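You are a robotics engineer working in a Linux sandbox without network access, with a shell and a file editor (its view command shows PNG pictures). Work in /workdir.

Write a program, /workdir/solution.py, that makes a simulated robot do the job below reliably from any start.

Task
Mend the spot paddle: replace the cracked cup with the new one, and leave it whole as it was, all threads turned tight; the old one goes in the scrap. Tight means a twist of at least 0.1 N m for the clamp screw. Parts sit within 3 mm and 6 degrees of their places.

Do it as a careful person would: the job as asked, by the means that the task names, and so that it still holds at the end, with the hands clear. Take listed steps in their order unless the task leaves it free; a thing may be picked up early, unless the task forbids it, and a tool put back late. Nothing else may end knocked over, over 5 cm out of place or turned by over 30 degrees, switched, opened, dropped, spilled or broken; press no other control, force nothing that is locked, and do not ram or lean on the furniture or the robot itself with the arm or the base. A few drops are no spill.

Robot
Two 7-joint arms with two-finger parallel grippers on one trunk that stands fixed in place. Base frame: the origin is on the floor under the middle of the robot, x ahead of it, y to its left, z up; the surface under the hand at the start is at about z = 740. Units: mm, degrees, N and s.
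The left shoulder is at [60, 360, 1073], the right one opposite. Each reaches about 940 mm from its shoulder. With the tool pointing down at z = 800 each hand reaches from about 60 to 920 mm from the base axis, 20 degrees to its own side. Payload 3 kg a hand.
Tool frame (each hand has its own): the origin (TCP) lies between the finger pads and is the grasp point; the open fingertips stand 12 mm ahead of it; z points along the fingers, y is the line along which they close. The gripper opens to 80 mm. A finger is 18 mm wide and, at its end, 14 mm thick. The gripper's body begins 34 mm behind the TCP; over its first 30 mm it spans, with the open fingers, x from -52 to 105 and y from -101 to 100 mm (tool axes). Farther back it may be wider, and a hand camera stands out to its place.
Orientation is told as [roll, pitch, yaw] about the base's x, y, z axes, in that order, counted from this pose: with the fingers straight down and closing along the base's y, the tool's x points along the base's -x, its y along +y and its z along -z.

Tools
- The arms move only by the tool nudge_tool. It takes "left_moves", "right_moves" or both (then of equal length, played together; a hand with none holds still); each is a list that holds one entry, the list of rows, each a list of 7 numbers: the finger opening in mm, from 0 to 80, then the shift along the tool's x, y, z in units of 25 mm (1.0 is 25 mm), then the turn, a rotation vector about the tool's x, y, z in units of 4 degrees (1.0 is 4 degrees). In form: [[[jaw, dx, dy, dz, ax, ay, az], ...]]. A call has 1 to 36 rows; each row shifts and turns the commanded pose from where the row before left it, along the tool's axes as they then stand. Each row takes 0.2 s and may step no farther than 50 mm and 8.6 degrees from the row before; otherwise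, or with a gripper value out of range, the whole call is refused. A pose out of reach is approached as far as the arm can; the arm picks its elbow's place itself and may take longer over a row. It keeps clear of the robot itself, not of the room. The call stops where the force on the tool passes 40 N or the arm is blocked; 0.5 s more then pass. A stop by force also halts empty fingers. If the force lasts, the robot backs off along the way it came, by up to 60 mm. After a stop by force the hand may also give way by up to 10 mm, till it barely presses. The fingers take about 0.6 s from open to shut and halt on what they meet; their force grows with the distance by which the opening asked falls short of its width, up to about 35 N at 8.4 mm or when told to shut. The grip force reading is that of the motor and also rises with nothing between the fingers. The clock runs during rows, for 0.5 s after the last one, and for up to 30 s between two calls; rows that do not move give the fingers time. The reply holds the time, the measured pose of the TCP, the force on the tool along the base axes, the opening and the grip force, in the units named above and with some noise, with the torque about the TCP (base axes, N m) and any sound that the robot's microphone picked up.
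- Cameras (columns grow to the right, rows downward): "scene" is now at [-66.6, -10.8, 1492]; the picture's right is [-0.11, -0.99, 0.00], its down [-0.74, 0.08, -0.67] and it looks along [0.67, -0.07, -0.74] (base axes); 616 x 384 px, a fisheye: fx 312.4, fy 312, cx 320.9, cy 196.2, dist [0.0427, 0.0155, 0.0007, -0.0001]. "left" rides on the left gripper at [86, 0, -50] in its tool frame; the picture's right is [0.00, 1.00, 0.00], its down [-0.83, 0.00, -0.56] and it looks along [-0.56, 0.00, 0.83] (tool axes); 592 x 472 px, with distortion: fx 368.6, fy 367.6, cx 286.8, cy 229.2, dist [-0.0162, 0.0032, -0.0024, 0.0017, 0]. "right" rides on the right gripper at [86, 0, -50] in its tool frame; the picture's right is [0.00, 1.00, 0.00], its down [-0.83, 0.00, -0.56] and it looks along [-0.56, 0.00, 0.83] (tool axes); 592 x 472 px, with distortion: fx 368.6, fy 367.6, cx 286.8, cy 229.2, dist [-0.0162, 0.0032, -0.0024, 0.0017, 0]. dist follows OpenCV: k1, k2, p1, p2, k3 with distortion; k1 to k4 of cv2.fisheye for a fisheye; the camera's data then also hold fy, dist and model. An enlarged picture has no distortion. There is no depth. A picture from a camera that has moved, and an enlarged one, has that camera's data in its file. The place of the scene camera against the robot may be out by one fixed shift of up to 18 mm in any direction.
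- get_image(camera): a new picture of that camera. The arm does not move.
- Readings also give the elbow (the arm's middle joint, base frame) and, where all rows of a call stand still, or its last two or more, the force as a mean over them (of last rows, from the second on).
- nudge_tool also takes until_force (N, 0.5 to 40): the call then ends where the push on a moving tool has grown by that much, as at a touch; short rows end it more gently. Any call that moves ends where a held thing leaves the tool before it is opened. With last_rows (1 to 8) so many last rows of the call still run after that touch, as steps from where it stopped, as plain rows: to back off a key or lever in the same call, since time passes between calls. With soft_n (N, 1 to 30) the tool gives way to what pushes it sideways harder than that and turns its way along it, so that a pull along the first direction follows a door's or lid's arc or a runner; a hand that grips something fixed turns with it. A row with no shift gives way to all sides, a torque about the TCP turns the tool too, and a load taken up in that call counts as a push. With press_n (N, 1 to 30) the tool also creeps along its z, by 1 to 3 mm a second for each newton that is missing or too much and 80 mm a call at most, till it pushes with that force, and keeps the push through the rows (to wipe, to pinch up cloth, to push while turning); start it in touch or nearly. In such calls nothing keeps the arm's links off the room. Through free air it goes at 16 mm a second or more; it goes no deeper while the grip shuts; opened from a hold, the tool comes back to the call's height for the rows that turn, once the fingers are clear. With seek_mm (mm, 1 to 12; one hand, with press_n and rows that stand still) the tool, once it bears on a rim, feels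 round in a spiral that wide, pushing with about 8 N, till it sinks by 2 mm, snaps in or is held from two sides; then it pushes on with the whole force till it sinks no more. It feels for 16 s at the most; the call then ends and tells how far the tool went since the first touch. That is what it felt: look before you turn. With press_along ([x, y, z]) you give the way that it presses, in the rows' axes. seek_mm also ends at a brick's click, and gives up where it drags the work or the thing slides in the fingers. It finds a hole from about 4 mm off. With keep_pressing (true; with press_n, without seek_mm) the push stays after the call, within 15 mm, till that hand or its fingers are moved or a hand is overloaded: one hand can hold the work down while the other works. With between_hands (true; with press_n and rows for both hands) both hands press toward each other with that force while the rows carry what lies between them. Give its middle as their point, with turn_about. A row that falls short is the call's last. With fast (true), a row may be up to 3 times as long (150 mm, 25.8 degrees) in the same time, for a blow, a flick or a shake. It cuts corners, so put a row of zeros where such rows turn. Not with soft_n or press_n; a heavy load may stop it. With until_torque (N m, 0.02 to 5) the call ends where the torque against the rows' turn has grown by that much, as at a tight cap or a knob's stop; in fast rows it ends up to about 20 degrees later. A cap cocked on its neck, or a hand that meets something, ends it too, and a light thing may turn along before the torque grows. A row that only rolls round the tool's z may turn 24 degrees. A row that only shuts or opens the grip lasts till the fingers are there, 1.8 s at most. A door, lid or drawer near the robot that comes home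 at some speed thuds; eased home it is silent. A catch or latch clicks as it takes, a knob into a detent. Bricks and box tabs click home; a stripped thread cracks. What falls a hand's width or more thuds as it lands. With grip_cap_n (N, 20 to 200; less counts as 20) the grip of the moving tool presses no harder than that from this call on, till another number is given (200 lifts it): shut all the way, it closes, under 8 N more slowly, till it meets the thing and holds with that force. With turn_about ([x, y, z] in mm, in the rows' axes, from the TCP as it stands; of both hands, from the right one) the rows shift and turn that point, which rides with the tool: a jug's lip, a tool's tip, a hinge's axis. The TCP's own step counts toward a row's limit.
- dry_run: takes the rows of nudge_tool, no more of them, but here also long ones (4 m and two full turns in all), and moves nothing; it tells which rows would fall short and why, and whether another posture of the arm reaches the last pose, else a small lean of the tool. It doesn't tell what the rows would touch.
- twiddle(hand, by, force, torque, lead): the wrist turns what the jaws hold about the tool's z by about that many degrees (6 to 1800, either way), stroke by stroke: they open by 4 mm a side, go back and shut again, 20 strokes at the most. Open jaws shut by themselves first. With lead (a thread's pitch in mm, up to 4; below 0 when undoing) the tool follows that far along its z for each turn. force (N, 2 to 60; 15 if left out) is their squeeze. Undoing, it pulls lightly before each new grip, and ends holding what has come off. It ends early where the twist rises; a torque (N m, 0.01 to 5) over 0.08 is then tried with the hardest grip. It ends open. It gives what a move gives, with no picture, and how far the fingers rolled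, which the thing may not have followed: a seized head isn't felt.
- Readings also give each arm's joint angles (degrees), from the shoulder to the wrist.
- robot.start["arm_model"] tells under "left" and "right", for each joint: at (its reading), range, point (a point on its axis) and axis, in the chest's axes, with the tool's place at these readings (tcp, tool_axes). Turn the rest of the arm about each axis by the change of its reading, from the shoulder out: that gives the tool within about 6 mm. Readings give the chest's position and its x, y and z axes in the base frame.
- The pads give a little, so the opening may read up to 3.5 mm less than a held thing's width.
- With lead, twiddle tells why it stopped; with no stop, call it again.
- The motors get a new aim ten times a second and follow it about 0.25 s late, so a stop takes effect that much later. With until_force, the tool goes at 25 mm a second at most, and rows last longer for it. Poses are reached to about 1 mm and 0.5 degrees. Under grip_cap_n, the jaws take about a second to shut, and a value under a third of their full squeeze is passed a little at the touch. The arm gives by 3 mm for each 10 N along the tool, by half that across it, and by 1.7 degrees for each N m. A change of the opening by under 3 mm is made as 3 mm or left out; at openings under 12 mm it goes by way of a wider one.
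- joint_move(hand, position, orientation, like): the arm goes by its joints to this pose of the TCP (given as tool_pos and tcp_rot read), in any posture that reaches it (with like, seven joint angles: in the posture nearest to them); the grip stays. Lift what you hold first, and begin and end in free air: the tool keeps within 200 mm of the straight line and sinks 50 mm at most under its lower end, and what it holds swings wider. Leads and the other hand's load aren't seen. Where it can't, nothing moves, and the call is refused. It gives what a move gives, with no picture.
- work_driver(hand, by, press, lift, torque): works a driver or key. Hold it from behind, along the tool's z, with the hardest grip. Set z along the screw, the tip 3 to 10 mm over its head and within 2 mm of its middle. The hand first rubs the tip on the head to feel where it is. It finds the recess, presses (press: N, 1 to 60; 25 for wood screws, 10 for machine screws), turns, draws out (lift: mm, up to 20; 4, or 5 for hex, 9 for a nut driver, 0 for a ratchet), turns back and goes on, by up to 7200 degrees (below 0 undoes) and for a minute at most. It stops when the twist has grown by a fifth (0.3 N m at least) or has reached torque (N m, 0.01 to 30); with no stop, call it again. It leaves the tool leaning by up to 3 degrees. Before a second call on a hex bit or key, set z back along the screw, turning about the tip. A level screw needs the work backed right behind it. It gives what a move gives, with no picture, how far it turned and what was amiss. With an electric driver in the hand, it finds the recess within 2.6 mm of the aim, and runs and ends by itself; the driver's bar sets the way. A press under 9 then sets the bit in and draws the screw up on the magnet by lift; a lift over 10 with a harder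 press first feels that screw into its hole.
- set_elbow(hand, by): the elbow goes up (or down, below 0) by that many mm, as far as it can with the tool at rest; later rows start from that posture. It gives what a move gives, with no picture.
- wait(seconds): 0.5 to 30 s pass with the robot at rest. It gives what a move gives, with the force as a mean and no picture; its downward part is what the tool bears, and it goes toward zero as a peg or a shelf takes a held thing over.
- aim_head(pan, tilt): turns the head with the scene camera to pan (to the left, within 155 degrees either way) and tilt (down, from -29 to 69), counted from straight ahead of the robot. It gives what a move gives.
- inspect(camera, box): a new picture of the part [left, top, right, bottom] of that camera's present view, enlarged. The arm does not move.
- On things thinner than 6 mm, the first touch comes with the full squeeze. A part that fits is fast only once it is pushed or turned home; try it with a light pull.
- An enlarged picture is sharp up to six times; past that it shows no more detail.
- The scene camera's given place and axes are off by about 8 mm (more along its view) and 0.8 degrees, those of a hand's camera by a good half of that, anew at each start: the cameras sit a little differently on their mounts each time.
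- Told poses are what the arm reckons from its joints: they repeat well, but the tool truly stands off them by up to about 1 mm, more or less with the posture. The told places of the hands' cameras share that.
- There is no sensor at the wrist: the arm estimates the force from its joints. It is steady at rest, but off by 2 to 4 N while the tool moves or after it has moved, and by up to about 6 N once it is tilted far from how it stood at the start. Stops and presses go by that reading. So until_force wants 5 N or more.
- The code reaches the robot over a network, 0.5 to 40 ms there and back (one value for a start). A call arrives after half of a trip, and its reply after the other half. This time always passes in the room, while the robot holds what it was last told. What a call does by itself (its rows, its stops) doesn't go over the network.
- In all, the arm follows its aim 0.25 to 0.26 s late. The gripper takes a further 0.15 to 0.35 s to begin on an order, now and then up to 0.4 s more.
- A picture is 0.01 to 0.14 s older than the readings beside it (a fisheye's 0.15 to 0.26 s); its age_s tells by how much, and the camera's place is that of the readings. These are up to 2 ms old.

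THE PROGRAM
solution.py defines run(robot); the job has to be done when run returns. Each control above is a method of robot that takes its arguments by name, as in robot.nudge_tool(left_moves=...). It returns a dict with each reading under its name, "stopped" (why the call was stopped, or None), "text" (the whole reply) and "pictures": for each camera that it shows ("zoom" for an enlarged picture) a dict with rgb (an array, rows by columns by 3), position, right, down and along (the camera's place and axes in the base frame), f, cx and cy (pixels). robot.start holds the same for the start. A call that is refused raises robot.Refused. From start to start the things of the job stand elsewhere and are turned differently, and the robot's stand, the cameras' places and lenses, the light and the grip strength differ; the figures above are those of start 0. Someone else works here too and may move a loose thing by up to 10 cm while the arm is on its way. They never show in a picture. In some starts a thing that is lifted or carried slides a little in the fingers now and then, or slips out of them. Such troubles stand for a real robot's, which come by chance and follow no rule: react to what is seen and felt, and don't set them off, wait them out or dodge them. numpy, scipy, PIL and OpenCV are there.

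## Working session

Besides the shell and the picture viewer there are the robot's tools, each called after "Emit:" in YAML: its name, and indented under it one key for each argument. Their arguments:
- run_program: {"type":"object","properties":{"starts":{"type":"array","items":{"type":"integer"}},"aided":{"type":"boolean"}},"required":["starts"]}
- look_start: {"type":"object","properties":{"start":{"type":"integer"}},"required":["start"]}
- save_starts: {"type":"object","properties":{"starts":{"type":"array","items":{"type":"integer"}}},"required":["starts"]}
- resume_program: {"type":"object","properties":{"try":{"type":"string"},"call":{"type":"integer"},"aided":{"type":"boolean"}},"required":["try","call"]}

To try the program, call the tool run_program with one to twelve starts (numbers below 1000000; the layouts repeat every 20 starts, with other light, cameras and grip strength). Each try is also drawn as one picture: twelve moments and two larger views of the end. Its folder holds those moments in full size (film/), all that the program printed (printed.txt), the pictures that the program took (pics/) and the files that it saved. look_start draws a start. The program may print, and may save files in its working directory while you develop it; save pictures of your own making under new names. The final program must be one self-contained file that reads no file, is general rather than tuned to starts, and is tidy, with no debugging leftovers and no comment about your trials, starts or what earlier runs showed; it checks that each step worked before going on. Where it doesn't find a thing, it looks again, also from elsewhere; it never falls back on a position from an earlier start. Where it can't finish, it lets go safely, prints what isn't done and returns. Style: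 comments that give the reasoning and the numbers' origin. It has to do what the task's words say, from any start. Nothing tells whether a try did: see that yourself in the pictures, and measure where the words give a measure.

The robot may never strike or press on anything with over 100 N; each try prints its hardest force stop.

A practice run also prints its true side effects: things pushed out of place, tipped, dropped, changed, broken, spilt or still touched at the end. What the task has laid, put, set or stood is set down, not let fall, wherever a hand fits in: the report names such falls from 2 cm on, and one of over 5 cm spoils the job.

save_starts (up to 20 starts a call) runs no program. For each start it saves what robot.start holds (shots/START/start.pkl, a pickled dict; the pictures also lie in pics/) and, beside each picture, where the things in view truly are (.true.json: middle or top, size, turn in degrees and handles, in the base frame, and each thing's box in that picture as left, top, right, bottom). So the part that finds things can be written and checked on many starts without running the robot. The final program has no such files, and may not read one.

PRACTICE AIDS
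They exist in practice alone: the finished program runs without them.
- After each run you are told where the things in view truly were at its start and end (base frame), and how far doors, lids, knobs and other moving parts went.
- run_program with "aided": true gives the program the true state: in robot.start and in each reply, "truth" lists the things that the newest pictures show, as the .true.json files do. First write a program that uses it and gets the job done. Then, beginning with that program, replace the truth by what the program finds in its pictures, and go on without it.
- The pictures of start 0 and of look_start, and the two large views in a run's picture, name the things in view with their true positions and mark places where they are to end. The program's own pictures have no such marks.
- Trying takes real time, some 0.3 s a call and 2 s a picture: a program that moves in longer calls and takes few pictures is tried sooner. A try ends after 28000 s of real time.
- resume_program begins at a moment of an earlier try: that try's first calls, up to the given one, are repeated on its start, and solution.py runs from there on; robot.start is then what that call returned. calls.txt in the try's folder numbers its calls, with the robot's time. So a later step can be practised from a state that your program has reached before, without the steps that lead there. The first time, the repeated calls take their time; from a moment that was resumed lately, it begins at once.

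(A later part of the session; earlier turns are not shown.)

```bash
cd /workdir; grep -h "stops so far" runs/02[34]_*/printed.txt | sed -E 's/F\[[^]]*\]//; s/el[0-9]+ j7 [-0-9.]+//; s/the force on the tool passed its limit at//' | cut -c1-230; grep -B6 "254 625.7" runs/024_*/printed.txt | cut -c1-170
```

```text
  254 625.7 r [403.8, -37.9, 819.1] [0.1, 0.2, 130.1]  gap 9.4 28.0  stopped in row 10 (right hand):  40 N (the readin {'stops so far': '1, the hardest at 40 N'}
  256 627.9 l [450.4, 430.4, 1079.3] [0.0, 0.0, -0.2]  gap 34.1 0.0   {'stops so far': '1, the hardest at 40 N'}
  258 629.7 l [450.7, 430.2, 1020.3] [0.0, 0.0, -0.1]  gap 34.1 0.1   {'stops so far': '1, the hardest at 40 N'}
  260 631.2 r [403.3, -37.0, 856.4] [0.0, 0.2, 130.1]  gap 0.0 20.2  stopped in row 5 (right hand): the held thing left the tool; the commanded pose is now the {'stops so far': '1, the hardest at 40 N'}
  262 636.4 r [450.3, -430.3, 1020.3] [0.0, 0.0, 0.1]  gap 0.0 21.2   {'stops so far': '1, the hardest at 40 N'}
  253 610.6 r [504.1, -135.8, 819.3] [0.0, -0.2, 130.1]  gap 9.1 34.6  stopped in row 10 (right hand):  40 N (the readin {'stops so far': '1, the hardest at 40 N'}
  255 613.0 l [449.4, 429.8, 1079.5] [0.2, -0.3, -0.1]  gap 33.8 0.1   {'stops so far': '1, the hardest at 40 N'}
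  257 614.8 l [449.6, 430.0, 1020.2] [0.2, -0.3, -0.1]  gap 33.8 0.1   {'stops so far': '1, the hardest at 40 N'}
  259 616.3 r [504.8, -136.0, 858.3] [0.0, -0.2, 130.0]  gap 0.0 27.6  stopped in row 5 (right hand): the held thing left the tool; the commanded pose is now the {'stops so far': '1, the hardest at 40 N'}
  261 621.5 r [448.9, -430.4, 1020.4] [-0.1, 0.0, -0.1]  gap 0.0 26.8   {'stops so far': '1, the hardest at 40 N'}
  98 259.5 r [415.2, -180.4, 786.1] [-0.1, 0.1, 89.9]  gap 9.2 39.6  stopped in row 14 (right hand):  40 N (the readin {'stops so far': '1, the hardest at 40 N'}
  99 260.2 r [415.1, -180.3, 786.4] [-0.1, 0.1, 89.9]  gap 19.2 0.1  stopped in row 1 (right hand):  55 N (the reading {'stops so far': '2, the hardest at 55 N'}
  100 262.1 r [415.0, -180.2, 826.0] [-0.2, 0.0, 90.0]  gap 18.2 0.0   {'stops so far': '2, the hardest at 55 N'}
  102 266.5 r [449.5, -430.2, 1020.1] [0.1, 0.0, 0.2]  gap 18.2 0.1   {'stops so far': '2, the hardest at 55 N'}
  103 270.4 l [454.7, -0.5, 858.1] [-0.3, -0.1, -89.9]  gap 33.0 0.1   {'stops so far': '2, the hardest at 55 N'}
  105 271.8 l [454.7, -0.4, 823.6] [-0.3, -0.1, -89.9]  gap 33.0 0.0   {'stops so far': '2, the hardest at 55 N'}
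  106 273.1 l [455.1, 0.6, 813.7] [-0.3, -0.1, -89.8]  gap 33.0 0.0   {'stops so far': '2, the hardest at 55 N'}
  107 274.2 l [455.0, 0.6, 813.7] [0.2, -0.1, -89.8]  gap 20.8 40.0   {'stops so far': '2, the hardest at 55 N'}
  109 276.1 l [454.5, 0.2, 843.7] [0.2, -0.2, -89.8]  gap 0.0 30.2  stopped in row 6 (left hand): the held thing left the tool; the commanded pose is now the  {'stops so far': '2, the hardest at 55 N'}
  110 279.9 l [420.0, 189.1, 812.5] [0.2, -0.1, -89.9]  gap 0.0 30.3   {'stops so far': '2, the hardest at 55 N'}
  113 282.3 l [420.2, 189.2, 872.8] [0.2, -0.1, -89.8]  gap 0.0 30.4   {'stops so far': '2, the hardest at 55 N'}
  115 286.2 l [450.9, 429.6, 1020.7] [0.1, 0.1, -0.3]  gap 0.0 30.9   {'stops so far': '2, the hardest at 55 N'}
  117 288.4 r [449.0, -430.6, 1080.2] [0.1, -0.1, 0.2]  gap 18.2 0.1   {'stops so far': '2, the hardest at 55 N'}
  119 290.1 r [449.5, -429.7, 1019.9] [0.1, -0.1, 0.2]  gap 18.2 0.1   {'stops so far': '2, the hardest at 55 N'}
  99 260.9 r [414.9, -180.4, 786.0] [0.3, 0.0, 89.8]  gap 19.2 0.0  stopped in row 1 (right hand):  40 N (the reading {'stops so far': '1, the hardest at 40 N'}
  100 262.8 r [414.9, -180.0, 826.0] [0.2, 0.0, 89.8]  gap 19.2 0.0   {'stops so far': '1, the hardest at 40 N'}
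  102 267.2 r [449.7, -429.9, 1019.7] [0.0, -0.2, 0.2]  gap 19.2 0.2   {'stops so far': '1, the hardest at 40 N'}
  103 271.1 l [454.1, -0.4, 859.6] [-0.1, 0.0, -90.2]  gap 33.1 0.0   {'stops so far': '1, the hardest at 40 N'}
  105 272.4 l [455.1, -0.7, 823.4] [-0.2, 0.1, -91.1]  gap 33.1 0.0   {'stops so far': '1, the hardest at 40 N'}
  106 273.7 l [454.8, -1.2, 814.4] [-0.1, 0.1, -91.1]  gap 33.1 0.1   {'stops so far': '1, the hardest at 40 N'}
  107 274.9 l [454.9, -1.3, 814.5] [-0.2, 0.1, -91.1]  gap 20.8 43.2   {'stops so far': '1, the hardest at 40 N'}
  109 276.6 l [454.9, -1.2, 844.2] [-0.1, 0.1, -91.1]  gap 20.8 42.1   {'stops so far': '1, the hardest at 40 N'}
  110 280.3 l [420.2, 188.8, 812.7] [-0.3, 0.1, -90.2]  gap 20.8 42.5   {'stops so far': '1, the hardest at 40 N'}
  112 281.7 l [419.9, 188.4, 778.1] [0.2, 0.1, -90.1]  gap 20.8 42.9   {'stops so far': '1, the hardest at 40 N'}
  113 283.0 l [420.3, 189.3, 773.4] [0.1, 0.1, -90.2]  gap 20.8 42.8   {'stops so far': '1, the hardest at 40 N'}
  114 284.9 l [420.3, 189.3, 773.4] [0.2, 0.1, -90.1]  gap 33.8 0.0   {'stops so far': '1, the hardest at 40 N'}
  115 286.4 l [419.9, 189.9, 815.6] [0.1, 0.1, -90.1]  gap 33.8 0.1   {'stops so far': '1, the hardest at 40 N'}
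  117 289.8 l [455.1, -45.8, 850.8] [0.1, -0.2, -90.0]  gap 33.8 0.0   {'stops so far': '1, the hardest at 40 N'}
  119 291.3 l [454.7, -46.8, 814.5] [0.0, -0.1, -91.1]  gap 33.8 0.1   {'stops so far': '1, the hardest at 40 N'}
  120 292.6 l [454.3, -46.6, 805.0] [0.0, -0.1, -91.1]  gap 33.8 0.0   {'stops so far': '1, the hardest at 40 N'}
  121 293.5 l [454.3, -46.6, 805.0] [0.0, -0.1, -91.1]  gap 21.1 43.0   {'stops so far': '1, the hardest at 40 N'}
  123 295.2 l [454.0, -47.0, 835.1] [0.0, -0.1, -91.1]  gap 21.1 43.4   {'stops so far': '1, the hardest at 40 N'}
  124 299.2 l [362.2, 143.2, 808.3] [-0.2, -0.1, -90.2]  gap 21.1 42.8   {'stops so far': '1, the hardest at 40 N'}
  126 300.5 l [361.5, 143.2, 774.7] [-0.2, -0.1, -90.2]  gap 21.1 43.2   {'stops so far': '1, the hardest at 40 N'}
  127 301.9 l [362.4, 142.9, 768.9] [-0.1, 0.0, -90.1]  gap 21.1 42.5   {'stops so far': '1, the hardest at 40 N'}
  128 302.8 l [362.4, 142.8, 767.8] [-0.1, 0.0, -90.2]  gap 32.1 0.0   {'stops so far': '1, the hardest at 40 N'}
  129 304.3 l [361.7, 142.8, 812.7] [-0.1, 0.0, -90.1]  gap 32.1 0.1   {'stops so far': '1, the hardest at 40 N'}
  131 308.8 l [450.1, 430.4, 1019.7] [0.0, -0.1, 0.0]  gap 32.1 0.1   {'stops so far': '1, the hardest at 40 N'}
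  132 309.8 l [450.1, 430.3, 1019.6] [0.0, -0.1, 0.0]  gap 32.1 0.1   {'stops so far': '1, the hardest at 40 N'}
  134 317.0 r [400.1, 0.6, 840.5] [-0.1, -0.1, 179.9]  gap 79.6 0.0   {'stops so far': '1, the hardest at 40 N'}
  136 318.4 r [400.7, 0.5, 805.4] [0.0, 0.3, 178.9]  gap 79.6 0.1   {'stops so far': '1, the hardest at 40 N'}
  137 319.7 r [400.7, 0.2, 795.4] [0.0, 0.3, 178.9]  gap 79.6 0.1   {'stops so far': '1, the hardest at 40 N'}
  138 321.1 r [400.7, 0.1, 795.5] [0.0, -0.1, 178.9]  gap 71.2 42.8   {'stops so far': '1, the hardest at 40 N'}
  140 322.9 r [401.1, 0.7, 825.5] [0.0, -0.1, 178.9]  gap 71.2 43.3   {'stops so far': '1, the hardest at 40 N'}
  141 326.8 r [560.5, -140.3, 820.0] [-0.1, 0.0, -179.9]  gap 71.2 42.7   {'stops so far': '1, the hardest at 40 N'}
  143 328.1 r [561.0, -140.2, 786.8] [-0.1, 0.0, -179.9]  gap 71.2 43.3   {'stops so far': '1, the hardest at 40 N'}
  144 329.4 r [560.2, -139.6, 781.0] [0.0, -0.2, -179.8]  gap 71.2 43.3   {'stops so far': '1, the hardest at 40 N'}
  145 331.0 r [560.1, -139.5, 781.0] [0.0, -0.2, -179.8]  gap 80.0 0.2   {'stops so far': '1, the hardest at 40 N'}
  146 332.5 r [560.0, -140.7, 824.2] [0.0, -0.2, -179.8]  gap 80.0 0.1   {'stops so far': '1, the hardest at 40 N'}
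  148 339.0 r [449.2, -429.8, 1019.4] [0.1, 0.0, -0.2]  gap 80.0 0.1   {'stops so far': '1, the hardest at 40 N'}
  149 345.8 l [622.3, 199.7, 887.3] [0.0, 0.2, -180.0]  gap 80.0 0.1   {'stops so far': '1, the hardest at 40 N'}
  151 347.9 l [579.2, 199.9, 822.5] [0.0, 0.2, -179.9]  gap 80.0 0.1   {'stops so far': '1, the hardest at 40 N'}
  153 349.4 l [579.3, 199.6, 786.6] [0.0, 0.2, -180.0]  gap 80.0 0.1   {'stops so far': '1, the hardest at 40 N'}
  154 350.7 l [579.3, 200.1, 777.1] [0.0, 0.2, -179.9]  gap 80.0 0.1   {'stops so far': '1, the hardest at 40 N'}
  155 352.3 l [579.2, 200.1, 777.1] [0.0, 0.2, -179.9]  gap 71.2 42.8   {'stops so far': '1, the hardest at 40 N'}
  157 354.3 l [579.3, 200.0, 806.6] [0.0, 0.2, -179.9]  gap 61.3 0.0  stopped in row 6 (left hand): the held thing left the tool; the commanded pose is now the  {'stops so far': '1, the hardest at 40 N'}
  158 358.6 l [400.0, 0.2, 842.0] [0.0, 0.2, -179.9]  gap 0.0 33.0   {'stops so far': '1, the hardest at 40 N'}
  161 361.0 l [400.1, 0.2, 902.8] [0.0, 0.2, -179.9]  gap 0.0 33.3   {'stops so far': '1, the hardest at 40 N'}
  163 367.0 l [451.4, 429.8, 1019.4] [-0.1, 0.0, -0.1]  gap 0.0 33.1   {'stops so far': '1, the hardest at 40 N'}
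  165 369.3 r [449.2, -430.1, 1079.5] [0.1, 0.0, -0.2]  gap 80.0 0.0   {'stops so far': '1, the hardest at 40 N'}
  167 371.1 r [449.7, -430.1, 1020.6] [0.1, 0.0, -0.2]  gap 80.0 0.0   {'stops so far': '1, the hardest at 40 N'}
  98 259.8 r [364.5, -230.5, 785.8] [0.0, 0.2, 89.8]  gap 9.2 30.0  stopped in row 14 (right hand):  40 N (the readin {'stops so far': '1, the hardest at 40 N'}
  99 260.9 r [364.5, -230.5, 785.7] [0.0, 0.2, 89.8]  gap 18.3 0.1   {'stops so far': '1, the hardest at 40 N'}
  100 262.8 r [364.7, -230.1, 825.9] [0.0, 0.1, 89.9]  gap 18.3 0.2   {'stops so far': '1, the hardest at 40 N'}
  102 267.2 r [449.7, -429.9, 1020.4] [-0.1, 0.1, -0.1]  gap 18.3 0.1   {'stops so far': '1, the hardest at 40 N'}
  103 271.5 l [404.8, -49.4, 858.1] [0.1, 0.1, -90.3]  gap 33.2 0.2   {'stops so far': '1, the hardest at 40 N'}
  105 272.8 l [405.3, -50.9, 823.8] [0.0, 0.1, -91.1]  gap 33.2 0.0   {'stops so far': '1, the hardest at 40 N'}
  106 274.1 l [404.9, -50.3, 813.9] [0.0, 0.1, -91.2]  gap 33.2 0.0   {'stops so far': '1, the hardest at 40 N'}
  107 275.4 l [404.5, -50.3, 813.9] [0.0, 0.1, -91.2]  gap 20.9 29.9   {'stops so far': '1, the hardest at 40 N'}
  109 277.2 l [404.9, -49.2, 843.5] [0.0, 0.1, -91.2]  gap 20.9 30.3   {'stops so far': '1, the hardest at 40 N'}
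  110 280.9 l [369.4, 139.2, 812.9] [0.2, -0.1, -90.3]  gap 20.9 30.1   {'stops so far': '1, the hardest at 40 N'}
  112 282.2 l [370.1, 139.1, 778.4] [0.2, -0.1, -89.8]  gap 20.9 30.0   {'stops so far': '1, the hardest at 40 N'}
  113 283.5 l [370.3, 139.2, 772.5] [0.1, -0.1, -89.7]  gap 20.9 29.6   {'stops so far': '1, the hardest at 40 N'}
  114 285.0 l [370.2, 139.4, 772.5] [0.1, -0.1, -89.7]  gap 33.9 0.1   {'stops so far': '1, the hardest at 40 N'}
  115 286.6 l [370.5, 138.8, 815.7] [0.1, -0.1, -89.8]  gap 33.9 0.0   {'stops so far': '1, the hardest at 40 N'}
  117 289.9 l [405.4, -94.6, 850.0] [0.1, -0.1, -89.7]  gap 30.8 0.1   {'stops so far': '1, the hardest at 40 N'}
  119 291.2 l [404.7, -96.0, 814.1] [0.0, 0.0, -90.8]  gap 30.8 0.0   {'stops so far': '1, the hardest at 40 N'}
  120 292.5 l [404.7, -96.4, 805.2] [0.1, -0.1, -90.8]  gap 30.8 0.1   {'stops so far': '1, the hardest at 40 N'}
  121 293.6 l [404.6, -96.4, 805.2] [0.1, -0.1, -90.8]  gap 21.3 30.6   {'stops so far': '1, the hardest at 40 N'}
  123 295.4 l [404.3, -96.0, 834.8] [0.1, 0.0, -90.8]  gap 21.3 30.0   {'stops so far': '1, the hardest at 40 N'}
  124 299.5 l [312.3, 93.1, 809.0] [-0.1, 0.2, -89.9]  gap 21.3 30.3   {'stops so far': '1, the hardest at 40 N'}
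  126 300.9 l [311.9, 92.8, 774.7] [0.0, -0.2, -90.0]  gap 21.3 30.1   {'stops so far': '1, the hardest at 40 N'}
  127 302.2 l [312.2, 93.0, 769.2] [0.0, -0.1, -89.9]  gap 21.3 29.5   {'stops so far': '1, the hardest at 40 N'}
  128 303.5 l [312.1, 93.1, 769.2] [0.0, -0.2, -89.9]  gap 32.3 0.0   {'stops so far': '1, the hardest at 40 N'}
  129 305.0 l [312.1, 93.5, 812.5] [-0.1, -0.2, -89.9]  gap 32.3 0.2   {'stops so far': '1, the hardest at 40 N'}
  131 309.7 l [449.1, 430.4, 1020.2] [0.1, -0.2, -0.1]  gap 32.3 0.0   {'stops so far': '1, the hardest at 40 N'}
  132 310.7 l [449.1, 430.4, 1020.2] [0.1, -0.2, -0.1]  gap 32.3 0.0   {'stops so far': '1, the hardest at 40 N'}
  134 317.8 r [349.8, -49.6, 839.9] [0.0, 0.0, -179.8]  gap 80.1 0.0   {'stops so far': '1, the hardest at 40 N'}
  136 319.1 r [349.7, -49.3, 805.0] [0.1, 0.0, 179.2]  gap 80.1 0.0   {'stops so far': '1, the hardest at 40 N'}
  137 320.4 r [349.3, -49.6, 795.3] [0.1, 0.0, 179.2]  gap 80.1 0.0   {'stops so far': '1, the hardest at 40 N'}
  138 322.0 r [349.1, -49.8, 795.4] [0.1, 0.0, 179.0]  gap 71.5 30.4   {'stops so far': '1, the hardest at 40 N'}
  140 323.8 r [349.3, -49.9, 824.7] [0.1, 0.0, 178.9]  gap 71.5 30.4   {'stops so far': '1, the hardest at 40 N'}
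  141 325.3 r [364.9, -63.1, 875.5] [0.0, -0.1, 179.1]  gap 0.0 19.9  stopped in row 4 (right hand): the held thing left the tool; the commanded pose is now the {'stops so far': '1, the hardest at 40 N'}
  144 327.7 l [449.1, 430.3, 1080.4] [0.1, -0.2, -0.1]  gap 32.3 0.0   {'stops so far': '1, the hardest at 40 N'}
  146 329.4 l [450.0, 429.7, 1020.4] [0.1, -0.2, -0.1]  gap 32.3 0.1   {'stops so far': '1, the hardest at 40 N'}
  148 331.8 r [364.8, -63.3, 935.5] [0.1, -0.1, 179.1]  gap 0.0 20.9   {'stops so far': '1, the hardest at 40 N'}
  150 337.7 r [450.0, -430.4, 1020.6] [0.1, 0.1, 0.0]  gap 0.0 20.5   {'stops so far': '1, the hardest at 40 N'}
  249 573.9 r [404.0, -88.3, 818.5] [0.3, 0.4, 130.0]  gap 9.4 39.9  stopped in row 30 (right hand):  52 N (the readin {'stops so far': '1, the hardest at 52 N'}
  251 576.3 l [450.1, 430.2, 1080.2] [-0.2, -0.1, -0.1]  gap 33.8 0.0   {'stops so far': '1, the hardest at 52 N'}
  253 578.0 l [450.4, 430.3, 1020.0] [-0.2, 0.0, -0.1]  gap 33.8 0.0   {'stops so far': '1, the hardest at 52 N'}
  255 579.8 r [404.2, -87.6, 872.4] [0.2, 0.4, 130.0]  gap 0.0 26.6  stopped in row 7 (right hand): the held thing left the tool; the commanded pose is now the {'stops so far': '1, the hardest at 52 N'}
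  257 584.7 r [449.8, -430.6, 1020.0] [-0.1, -0.1, -0.2]  gap 0.0 27.7   {'stops so far': '1, the hardest at 52 N'}
  43 63.4 l [428.4, 188.7, 770.2] [-0.1, 0.1, -90.2]  gap 21.1 38.1  stopped in row 4 (left hand):  40 N (the readings {'stops so far': '1, the hardest at 40 N'}
  44 64.6 l [428.4, 188.7, 770.2] [-0.1, 0.1, -90.2]  gap 36.0 0.1   {'stops so far': '1, the hardest at 40 N'}
  45 66.1 l [427.4, 189.3, 815.2] [-0.1, 0.0, -90.1]  gap 36.0 0.0   {'stops so far': '1, the hardest at 40 N'}
  47 70.7 l [450.4, 429.6, 1020.6] [-0.1, 0.2, -0.2]  gap 36.0 0.1   {'stops so far': '1, the hardest at 40 N'}
  48 75.7 r [403.5, 35.7, 856.3] [-0.2, -0.1, 90.3]  gap 17.8 0.1   {'stops so far': '1, the hardest at 40 N'}
  50 77.5 r [404.4, 35.4, 820.6] [-0.1, 0.1, 50.2]  gap 17.8 0.0   {'stops so far': '1, the hardest at 40 N'}
  51 78.6 r [404.6, 35.2, 817.7] [-0.1, 0.0, 50.5]  gap 17.8 0.0   {'stops so far': '1, the hardest at 40 N'}
  52 79.8 r [404.2, 35.3, 820.2] [-0.1, 0.1, 50.5]  gap 17.8 0.1   {'stops so far': '1, the hardest at 40 N'}
  53 80.7 r [404.6, 35.5, 818.8] [-0.1, 0.1, 50.5]  gap 17.8 0.1   {'stops so far': '1, the hardest at 40 N'}
  54 81.9 r [405.1, 35.1, 818.8] [-0.1, 0.1, 50.5]  gap 8.9 37.5   {'stops so far': '1, the hardest at 40 N'}
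  55 91.4 r [405.0, 35.8, 819.0] [-0.2, -0.1, 50.2]  gap 9.2 38.2   {'stops so far': '1, the hardest at 40 N'}
  56 101.6 r [404.9, 35.8, 818.9] [-0.3, 0.1, 50.2]  gap 9.6 38.2   {'stops so far': '1, the hardest at 40 N'}
< truncated lines 125-172 >
...40 N'}
  115 289.3 l [370.0, 188.8, 815.8] [0.0, 0.1, -90.0]  gap 33.7 0.2   {'stops so far': '1, the hardest at 40 N'}
  117 292.7 l [404.7, -46.6, 849.7] [0.0, 0.2, -90.0]  gap 30.7 0.0   {'stops so far': '1, the hardest at 40 N'}
  119 294.1 l [405.0, -46.1, 814.5] [0.0, 0.2, -90.1]  gap 30.7 0.0   {'stops so far': '1, the hardest at 40 N'}
  120 295.5 l [405.2, -45.6, 804.8] [0.0, 0.2, -90.0]  gap 30.7 0.0   {'stops so far': '1, the hardest at 40 N'}
  121 296.6 l [405.2, -45.6, 804.8] [0.0, 0.2, -90.0]  gap 21.1 37.9   {'stops so far': '1, the hardest at 40 N'}
  123 298.4 l [405.1, -45.7, 834.9] [0.0, 0.2, -90.0]  gap 21.1 37.9   {'stops so far': '1, the hardest at 40 N'}
  124 302.8 l [312.7, 143.1, 808.8] [0.0, 0.1, -90.0]  gap 21.1 38.2   {'stops so far': '1, the hardest at 40 N'}
  126 304.2 l [311.9, 142.9, 775.3] [-0.1, 0.1, -90.0]  gap 21.1 37.9   {'stops so far': '1, the hardest at 40 N'}
  127 305.8 l [311.6, 143.4, 768.7] [0.0, 0.2, -90.0]  gap 21.1 37.4  stopped in row 4 (left hand): the force on the tool changed by as much as was asked; the c {'stops so far': '1, the hardest at 40 N'}
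  128 306.9 l [311.6, 143.4, 768.6] [0.0, 0.2, -90.1]  gap 32.3 0.2   {'stops so far': '1, the hardest at 40 N'}
  129 308.5 l [312.0, 143.0, 813.3] [-0.1, 0.1, -90.0]  gap 32.3 0.0   {'stops so far': '1, the hardest at 40 N'}
  131 313.3 l [450.1, 429.8, 1020.1] [-0.1, -0.1, 0.1]  gap 32.3 0.0   {'stops so far': '1, the hardest at 40 N'}
  132 314.3 l [450.0, 429.8, 1020.1] [-0.1, -0.1, 0.1]  gap 32.3 0.0   {'stops so far': '1, the hardest at 40 N'}
  134 321.1 r [347.3, -0.6, 840.3] [0.0, 0.1, -180.0]  gap 79.9 0.1   {'stops so far': '1, the hardest at 40 N'}
  136 322.8 r [348.2, -0.0, 805.1] [0.1, 0.0, -179.5]  gap 79.9 0.2   {'stops so far': '1, the hardest at 40 N'}
  137 324.1 r [349.4, 0.3, 795.7] [0.1, 0.1, -179.6]  gap 79.9 0.1   {'stops so far': '1, the hardest at 40 N'}
  138 325.8 r [349.3, 0.1, 795.7] [0.1, 0.0, -179.6]  gap 71.3 37.9   {'stops so far': '1, the hardest at 40 N'}
  140 327.6 r [349.3, -0.3, 825.3] [0.1, 0.0, -179.6]  gap 71.3 38.0   {'stops so far': '1, the hardest at 40 N'}
  141 331.5 r [510.5, -139.8, 820.5] [0.0, -0.1, -180.0]  gap 71.3 37.9   {'stops so far': '1, the hardest at 40 N'}
  143 332.9 r [510.4, -139.6, 787.1] [0.0, 0.0, 180.0]  gap 71.3 37.8   {'stops so far': '1, the hardest at 40 N'}
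  144 334.3 r [511.3, -139.0, 781.5] [0.1, 0.0, -180.0]  gap 71.3 38.0   {'stops so far': '1, the hardest at 40 N'}
  145 335.8 r [511.2, -138.9, 781.5] [0.1, 0.0, -180.0]  gap 79.9 0.0   {'stops so far': '1, the hardest at 40 N'}
  146 337.4 r [510.6, -140.4, 824.7] [0.1, 0.0, 180.0]  gap 79.9 0.1   {'stops so far': '1, the hardest at 40 N'}
  148 344.0 r [451.2, -429.9, 1019.9] [0.1, 0.0, 0.3]  gap 79.9 0.2   {'stops so far': '1, the hardest at 40 N'}
  149 348.4 l [537.9, 91.3, 885.7] [0.2, -0.1, 97.0]  gap 79.9 0.0   {'stops so far': '1, the hardest at 40 N'}
  151 350.6 l [533.4, 132.4, 822.0] [0.2, -0.1, 97.0]  gap 79.9 0.0   {'stops so far': '1, the hardest at 40 N'}
  153 352.0 l [533.0, 132.1, 786.9] [0.2, -0.1, 97.0]  gap 79.9 0.2   {'stops so far': '1, the hardest at 40 N'}
  154 353.3 l [532.8, 132.3, 777.0] [-0.3, 0.0, 97.0]  gap 79.9 0.0   {'stops so far': '1, the hardest at 40 N'}
  155 355.0 l [532.7, 132.3, 777.1] [-0.3, 0.0, 97.0]  gap 71.3 37.6   {'stops so far': '1, the hardest at 40 N'}
  157 356.8 l [533.1, 132.6, 807.2] [-0.3, -0.1, 97.0]  gap 71.3 37.6   {'stops so far': '1, the hardest at 40 N'}
  158 364.5 l [364.7, 11.6, 875.5] [0.0, 0.0, -155.9]  gap 71.3 38.1   {'stops so far': '1, the hardest at 40 N'}
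  159 366.5 l [349.2, -0.2, 841.9] [0.1, 0.1, -179.7]  gap 71.3 38.3   {'stops so far': '1, the hardest at 40 N'}
  161 368.1 l [349.0, 0.1, 821.1] [0.1, 0.1, -179.7]  gap 71.3 38.2   {'stops so far': '1, the hardest at 40 N'}
  163 371.7 l [349.9, -0.8, 795.0] [-0.2, 0.0, -179.7]  gap 71.3 37.5   {'stops so far': '1, the hardest at 40 N'}
  164 372.8 l [348.9, -0.4, 792.7] [0.3, 0.0, -179.7]  gap 79.9 0.0   {'stops so far': '1, the hardest at 40 N'}
  165 374.8 l [348.9, 0.5, 837.5] [0.3, 0.0, -179.7]  gap 79.9 0.1   {'stops so far': '1, the hardest at 40 N'}
  167 379.4 l [312.3, 142.7, 813.8] [-0.2, -0.2, -88.8]  gap 32.3 0.0   {'stops so far': '1, the hardest at 40 N'}
  169 380.9 l [311.5, 142.4, 778.2] [-0.2, -0.2, -88.9]  gap 32.3 0.2   {'stops so far': '1, the hardest at 40 N'}
  170 382.2 l [311.8, 143.3, 769.3] [-0.3, -0.2, -88.8]  gap 32.3 0.0   {'stops so far': '1, the hardest at 40 N'}
  171 383.3 l [311.7, 143.4, 769.3] [0.3, -0.2, -88.8]  gap 21.1 38.3   {'stops so far': '1, the hardest at 40 N'}
  173 385.2 l [311.4, 143.6, 799.0] [0.2, -0.2, -88.8]  gap 21.1 38.4   {'stops so far': '1, the hardest at 40 N'}
  174 389.5 l [404.4, -46.4, 849.3] [0.0, -0.2, -90.1]  gap 21.1 37.6   {'stops so far': '1, the hardest at 40 N'}
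  176 391.1 l [403.1, -45.4, 828.0] [0.0, -0.2, -90.1]  gap 21.1 38.4   {'stops so far': '1, the hardest at 40 N'}
  178 394.3 l [404.2, -45.7, 805.1] [0.1, -0.2, -90.0]  gap 21.1 37.7   {'stops so far': '1, the hardest at 40 N'}
  179 395.9 l [404.1, -45.6, 805.1] [0.0, -0.2, -90.1]  gap 32.3 0.0   {'stops so far': '1, the hardest at 40 N'}
  180 397.8 l [404.0, -45.9, 847.8] [0.0, -0.2, -90.1]  gap 32.3 0.0   {'stops so far': '1, the hardest at 40 N'}
  182 401.5 l [368.8, 187.8, 817.3] [0.0, -0.1, -90.1]  gap 35.3 0.1   {'stops so far': '1, the hardest at 40 N'}
  184 402.9 l [369.4, 187.8, 782.9] [0.0, -0.1, -90.1]  gap 35.3 0.1   {'stops so far': '1, the hardest at 40 N'}
  185 404.2 l [369.8, 188.0, 772.4] [0.0, -0.1, -90.1]  gap 35.3 0.0   {'stops so far': '1, the hardest at 40 N'}
  186 405.4 l [369.8, 187.9, 772.4] [0.0, -0.1, -90.1]  gap 20.8 38.4   {'stops so far': '1, the hardest at 40 N'}
  188 407.2 l [370.3, 188.6, 802.2] [0.0, -0.1, -90.1]  gap 20.8 37.9   {'stops so far': '1, the hardest at 40 N'}
  189 411.1 l [403.8, -0.1, 852.8] [0.1, 0.0, -89.8]  gap 20.8 38.3   {'stops so far': '1, the hardest at 40 N'}
  191 412.8 l [403.7, 0.1, 831.9] [0.1, 0.0, -89.8]  gap 20.8 38.0   {'stops so far': '1, the hardest at 40 N'}
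  193 415.6 l [404.7, -0.1, 813.4] [0.1, 0.0, -89.7]  gap 20.8 38.1   {'stops so far': '1, the hardest at 40 N'}
  194 416.5 l [403.6, 0.1, 812.3] [0.1, 0.0, -89.7]  gap 33.7 0.1   {'stops so far': '1, the hardest at 40 N'}
  195 418.4 l [403.6, 0.2, 856.8] [0.1, 0.0, -89.7]  gap 33.7 0.1   {'stops so far': '1, the hardest at 40 N'}
  197 422.9 l [449.6, 430.2, 1019.5] [0.1, 0.1, -0.1]  gap 33.7 0.0   {'stops so far': '1, the hardest at 40 N'}
  198 428.0 r [365.2, -134.9, 825.6] [0.1, 0.2, 90.0]  gap 18.2 0.2   {'stops so far': '1, the hardest at 40 N'}
  200 429.4 r [365.5, -135.4, 791.1] [0.0, 0.2, 89.9]  gap 18.2 0.0   {'stops so far': '1, the hardest at 40 N'}
  201 430.5 r [365.1, -134.8, 785.7] [0.0, 0.2, 90.0]  gap 18.2 0.1   {'stops so far': '1, the hardest at 40 N'}
  202 431.7 r [365.1, -134.7, 785.7] [0.0, 0.2, 90.0]  gap 9.6 38.1   {'stops so far': '1, the hardest at 40 N'}
  203 433.8 r [364.8, -134.7, 821.2] [0.1, 0.2, 89.9]  gap 9.6 37.2   {'stops so far': '1, the hardest at 40 N'}
  204 437.4 r [403.4, 36.1, 861.7] [0.1, 0.0, 130.2]  gap 9.6 38.1   {'stops so far': '1, the hardest at 40 N'}
  207 438.5 r [403.8, 35.9, 844.8] [0.1, 0.0, 130.2]  gap 9.6 38.1   {'stops so far': '1, the hardest at 40 N'}
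  208 441.7 r [404.0, 36.5, 822.0] [0.1, 0.0, 130.2]  gap 9.6 37.8  stopped in row 12 (right hand): the force on the tool changed by as much as was asked; the {'stops so far': '1, the hardest at 40 N'}
  209 445.5 r [404.2, 36.2, 821.8] [-0.1, -0.1, 129.9]  gap 9.2 37.7   {'stops so far': '1, the hardest at 40 N'}
  210 446.6 r [404.2, 36.2, 821.8] [-0.1, -0.1, 129.9]  gap 18.5 0.1   {'stops so far': '1, the hardest at 40 N'}
  211 447.4 r [404.2, 36.2, 821.8] [-0.1, -0.1, 129.9]  gap 18.5 0.1   {'stops so far': '1, the hardest at 40 N'}
  212 448.7 r [404.4, 36.0, 817.6] [0.0, 0.0, 129.9]  gap 18.5 1.0   {'stops so far': '1, the hardest at 40 N'}
  213 449.8 r [404.0, 35.6, 820.0] [-0.1, -0.1, 129.9]  gap 18.5 0.1   {'stops so far': '1, the hardest at 40 N'}
  214 450.6 r [404.2, 35.7, 818.8] [-0.1, -0.1, 129.9]  gap 18.5 0.0   {'stops so far': '1, the hardest at 40 N'}
  215 451.7 r [404.3, 35.9, 818.8] [-0.1, -0.1, 129.9]  gap 9.6 38.0   {'stops so far': '1, the hardest at 40 N'}
  216 461.3 r [404.0, 35.5, 818.7] [-0.3, 0.1, 129.7]  gap 9.9 37.8   {'stops so far': '1, the hardest at 40 N'}
  217 471.0 r [404.0, 35.6, 818.5] [-0.2, 0.0, 130.0]  gap 9.6 37.7   {'stops so far': '1, the hardest at 40 N'}
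  218 480.9 r [403.8, 35.8, 818.4] [0.1, -0.2, 130.0]  gap 9.6 38.3   {'stops so far': '1, the hardest at 40 N'}
  219 490.3 r [403.9, 35.6, 818.9] [-0.1, 0.2, 129.8]  gap 9.6 38.2   {'stops so far': '1, the hardest at 40 N'}
  220 500.8 r [403.9, 35.7, 819.0] [-0.1, 0.2, 129.9]  gap 8.9 38.4   {'stops so far': '1, the hardest at 40 N'}
  221 510.8 r [403.8, 35.7, 818.8] [-0.2, 0.0, 129.8]  gap 9.2 38.3   {'stops so far': '1, the hardest at 40 N'}
  222 520.9 r [403.9, 35.6, 818.0] [0.1, -0.1, 130.0]  gap 9.6 37.9   {'stops so far': '1, the hardest at 40 N'}
  223 530.9 r [404.3, 36.0, 818.9] [0.1, -0.2, 129.9]  gap 8.6 38.4   {'stops so far': '1, the hardest at 40 N'}
  224 532.0 r [404.2, 36.0, 818.8] [0.1, -0.2, 129.9]  gap 18.8 0.1   {'stops so far': '1, the hardest at 40 N'}
  225 532.8 r [404.0, 36.0, 828.5] [0.1, -0.2, 129.9]  gap 18.8 0.1   {'stops so far': '1, the hardest at 40 N'}
  226 533.9 r [404.0, 36.0, 828.5] [0.1, -0.2, 129.9]  gap 0.0 29.6   {'stops so far': '1, the hardest at 40 N'}
  227 534.6 r [404.0, 35.9, 825.1] [0.1, -0.2, 129.9]  gap 0.0 29.6   {'stops so far': '1, the hardest at 40 N'}
  228 536.0 r [404.0, 35.9, 821.5] [0.0, -0.1, 129.9]  gap 0.0 29.6   {'stops so far': '1, the hardest at 40 N'}
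  229 537.7 r [403.7, 35.6, 857.8] [0.1, -0.2, 129.9]  gap 0.0 29.4   {'stops so far': '1, the hardest at 40 N'}
  231 541.5 r [364.8, -180.5, 826.0] [-0.3, -0.2, 90.0]  gap 18.2 0.0   {'stops so far': '1, the hardest at 40 N'}
  233 542.9 r [364.8, -179.2, 791.9] [-0.3, -0.1, 90.0]  gap 18.2 0.0   {'stops so far': '1, the hardest at 40 N'}
  234 544.2 r [365.0, -179.9, 786.4] [-0.3, -0.1, 90.0]  gap 18.2 0.0   {'stops so far': '1, the hardest at 40 N'}
  235 545.4 r [364.9, -179.9, 786.4] [0.2, -0.2, 90.0]  gap 8.9 38.1   {'stops so far': '1, the hardest at 40 N'}
  236 547.5 r [364.9, -180.3, 821.2] [0.2, -0.2, 90.0]  gap 8.9 37.8   {'stops so far': '1, the hardest at 40 N'}
  237 550.8 r [403.9, -36.2, 861.7] [-0.2, 0.1, 130.0]  gap 8.9 37.9   {'stops so far': '1, the hardest at 40 N'}
  240 551.8 r [403.7, -35.5, 844.1] [-0.2, 0.1, 130.0]  gap 8.9 38.0   {'stops so far': '1, the hardest at 40 N'}
  241 555.0 r [403.9, -36.1, 823.5] [-0.1, 0.2, 130.1]  gap 8.9 38.0  stopped in row 12 (right hand): the force on the tool changed by as much as was asked; the {'stops so far': '1, the hardest at 40 N'}
  242 558.9 r [403.9, -36.4, 823.3] [-0.1, 0.2, 130.2]  gap 9.2 37.6   {'stops so far': '1, the hardest at 40 N'}
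  243 560.1 r [404.0, -36.0, 823.4] [-0.1, 0.2, 130.2]  gap 18.2 0.0   {'stops so far': '1, the hardest at 40 N'}
  244 560.8 r [404.1, -35.9, 822.3] [0.2, -0.2, 129.7]  gap 18.2 0.1   {'stops so far': '1, the hardest at 40 N'}
  245 562.2 r [404.1, -35.3, 818.0] [0.2, -0.1, 129.8]  gap 18.2 0.0   {'stops so far': '1, the hardest at 40 N'}
  246 563.3 r [404.0, -36.1, 819.9] [0.3, -0.2, 129.7]  gap 18.2 0.1   {'stops so far': '1, the hardest at 40 N'}
  247 564.2 r [403.8, -35.8, 818.4] [0.2, -0.2, 129.8]  gap 18.2 0.0   {'stops so far': '1, the hardest at 40 N'}
  248 565.4 r [403.5, -36.1, 818.3] [0.3, -0.1, 130.2]  gap 9.6 37.9   {'stops so far': '1, the hardest at 40 N'}
  249 575.3 r [403.8, -36.7, 818.2] [0.4, 0.0, 129.9]  gap 9.9 38.4   {'stops so far': '1, the hardest at 40 N'}
  250 585.5 r [403.1, -36.4, 818.0] [0.1, 0.2, 129.9]  gap 9.6 37.8   {'stops so far': '1, the hardest at 40 N'}
  251 595.4 r [402.9, -36.3, 818.2] [0.3, 0.1, 130.0]  gap 9.6 38.3   {'stops so far': '1, the hardest at 40 N'}
  252 605.6 r [402.8, -36.8, 817.9] [0.2, 0.1, 130.2]  gap 9.6 37.8   {'stops so far': '1, the hardest at 40 N'}
  253 615.1 r [402.9, -36.3, 818.3] [0.2, 0.1, 130.1]  gap 9.2 38.4   {'stops so far': '1, the hardest at 40 N'}
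  254 625.2 r [402.7, -36.4, 818.3] [0.2, 0.1, 130.1]  gap 9.2 38.0   {'stops so far': '1, the hardest at 40 N'}
  255 635.2 r [403.5, -36.8, 817.9] [0.4, 0.1, 130.0]  gap 9.2 37.6   {'stops so far': '1, the hardest at 40 N'}
  256 644.9 r [403.1, -37.0, 818.7] [0.4, 0.1, 130.0]  gap 8.9 37.5  stopped in row 30 (right hand):  42 N (the readin {'stops so far': '2, the hardest at 42 N'}
  258 647.3 l [448.9, 430.2, 1080.1] [0.1, 0.1, -0.1]  gap 33.7 0.0   {'stops so far': '2, the hardest at 42 N'}
  260 649.1 l [450.1, 430.3, 1020.2] [0.1, 0.1, -0.1]  gap 33.7 0.1   {'stops so far': '2, the hardest at 42 N'}
  262 650.7 r [402.3, -36.9, 861.1] [0.4, 0.1, 130.0]  gap 0.0 29.1  stopped in row 6 (right hand): the held thing left the tool; the commanded pose is now the {'stops so far': '2, the hardest at 42 N'}
  264 655.8 r [449.9, -429.9, 1019.5] [0.2, -0.2, 0.2]  gap 0.0 29.2   {'stops so far': '2, the hardest at 42 N'}
runs/024_start103/printed.txt-  251 602.2 r [404.2, -37.3, 818.8] [0.3, 0.1, 129.8] F[-2.4, -0.4, -0.8] gap 9.9 27.9 el1332 j7 -56.7  
runs/024_start103/printed.txt-   screw 3 ([405.0, -38.0, 797.0], -141.0, 0, [784.0, 811.0]) car -91.0
runs/024_start103/printed.txt-  252 612.4 r [403.6, -37.1, 819.4] [0.3, 0.2, 130.0] F[-3.9, -2.3, 0.0] gap 9.1 28.3 el1333 j7 -56.8  
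runs/024_start103/printed.txt-   screw 4 ([404.0, -38.0, 797.0], -21.0, 0, [783.0, 810.0]) car -91.0
runs/024_start103/printed.txt-  253 622.3 r [404.3, -38.0, 819.1] [0.3, 0.0, 129.9] F[-3.6, -1.8, -1.4] gap 9.4 27.9 el1332 j7 -56.7  
runs/024_start103/printed.txt-   screw 5 ([404.0, -38.0, 796.0], 170.0, 0, [783.0, 810.0]) car -91.0
runs/024_start103/printed.txt:  254 625.7 r [403.8, -37.9, 819.1] [0.1, 0.2, 130.1] F[-0.3, 1.4, -1.7] gap 9.4 28.0 el1333 j7 -56.7 stopped in row 10 (right hand): the fo
--
runs/024_start108/printed.txt-  251 595.9 r [504.5, -136.2, 818.9] [-0.1, 0.1, 129.8] F[-3.4, -1.2, -0.1] gap 9.5 37.0 el1319 j7 -72.0  
runs/024_start108/printed.txt-   screw 3 ([505.0, -137.0, 797.0], -147.0, 0, [784.0, 811.0]) car -90.0
runs/024_start108/printed.txt-  252 605.4 r [504.4, -135.9, 819.3] [-0.2, -0.2, 129.7] F[-2.0, -0.4, 0.7] gap 8.7 37.0 el1318 j7 -71.9  
runs/024_start108/printed.txt-   screw 4 ([505.0, -137.0, 797.0], -27.0, 0, [783.0, 810.0]) car -90.0
runs/024_start108/printed.txt-  253 615.7 r [504.6, -136.1, 818.9] [0.1, -0.2, 130.0] F[-4.3, -0.8, 1.3] gap 9.1 37.2 el1317 j7 -72.1  
runs/024_start108/printed.txt-   screw 5 ([505.0, -137.0, 796.0], 160.0, 0, [783.0, 810.0]) car -90.0
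runs/024_start108/printed.txt:  254 625.7 r [504.5, -136.4, 818.9] [0.1, 0.2, 129.8] F[-3.4, -1.5, 1.6] gap 8.7 36.8 el1318 j7 -71.4  
```

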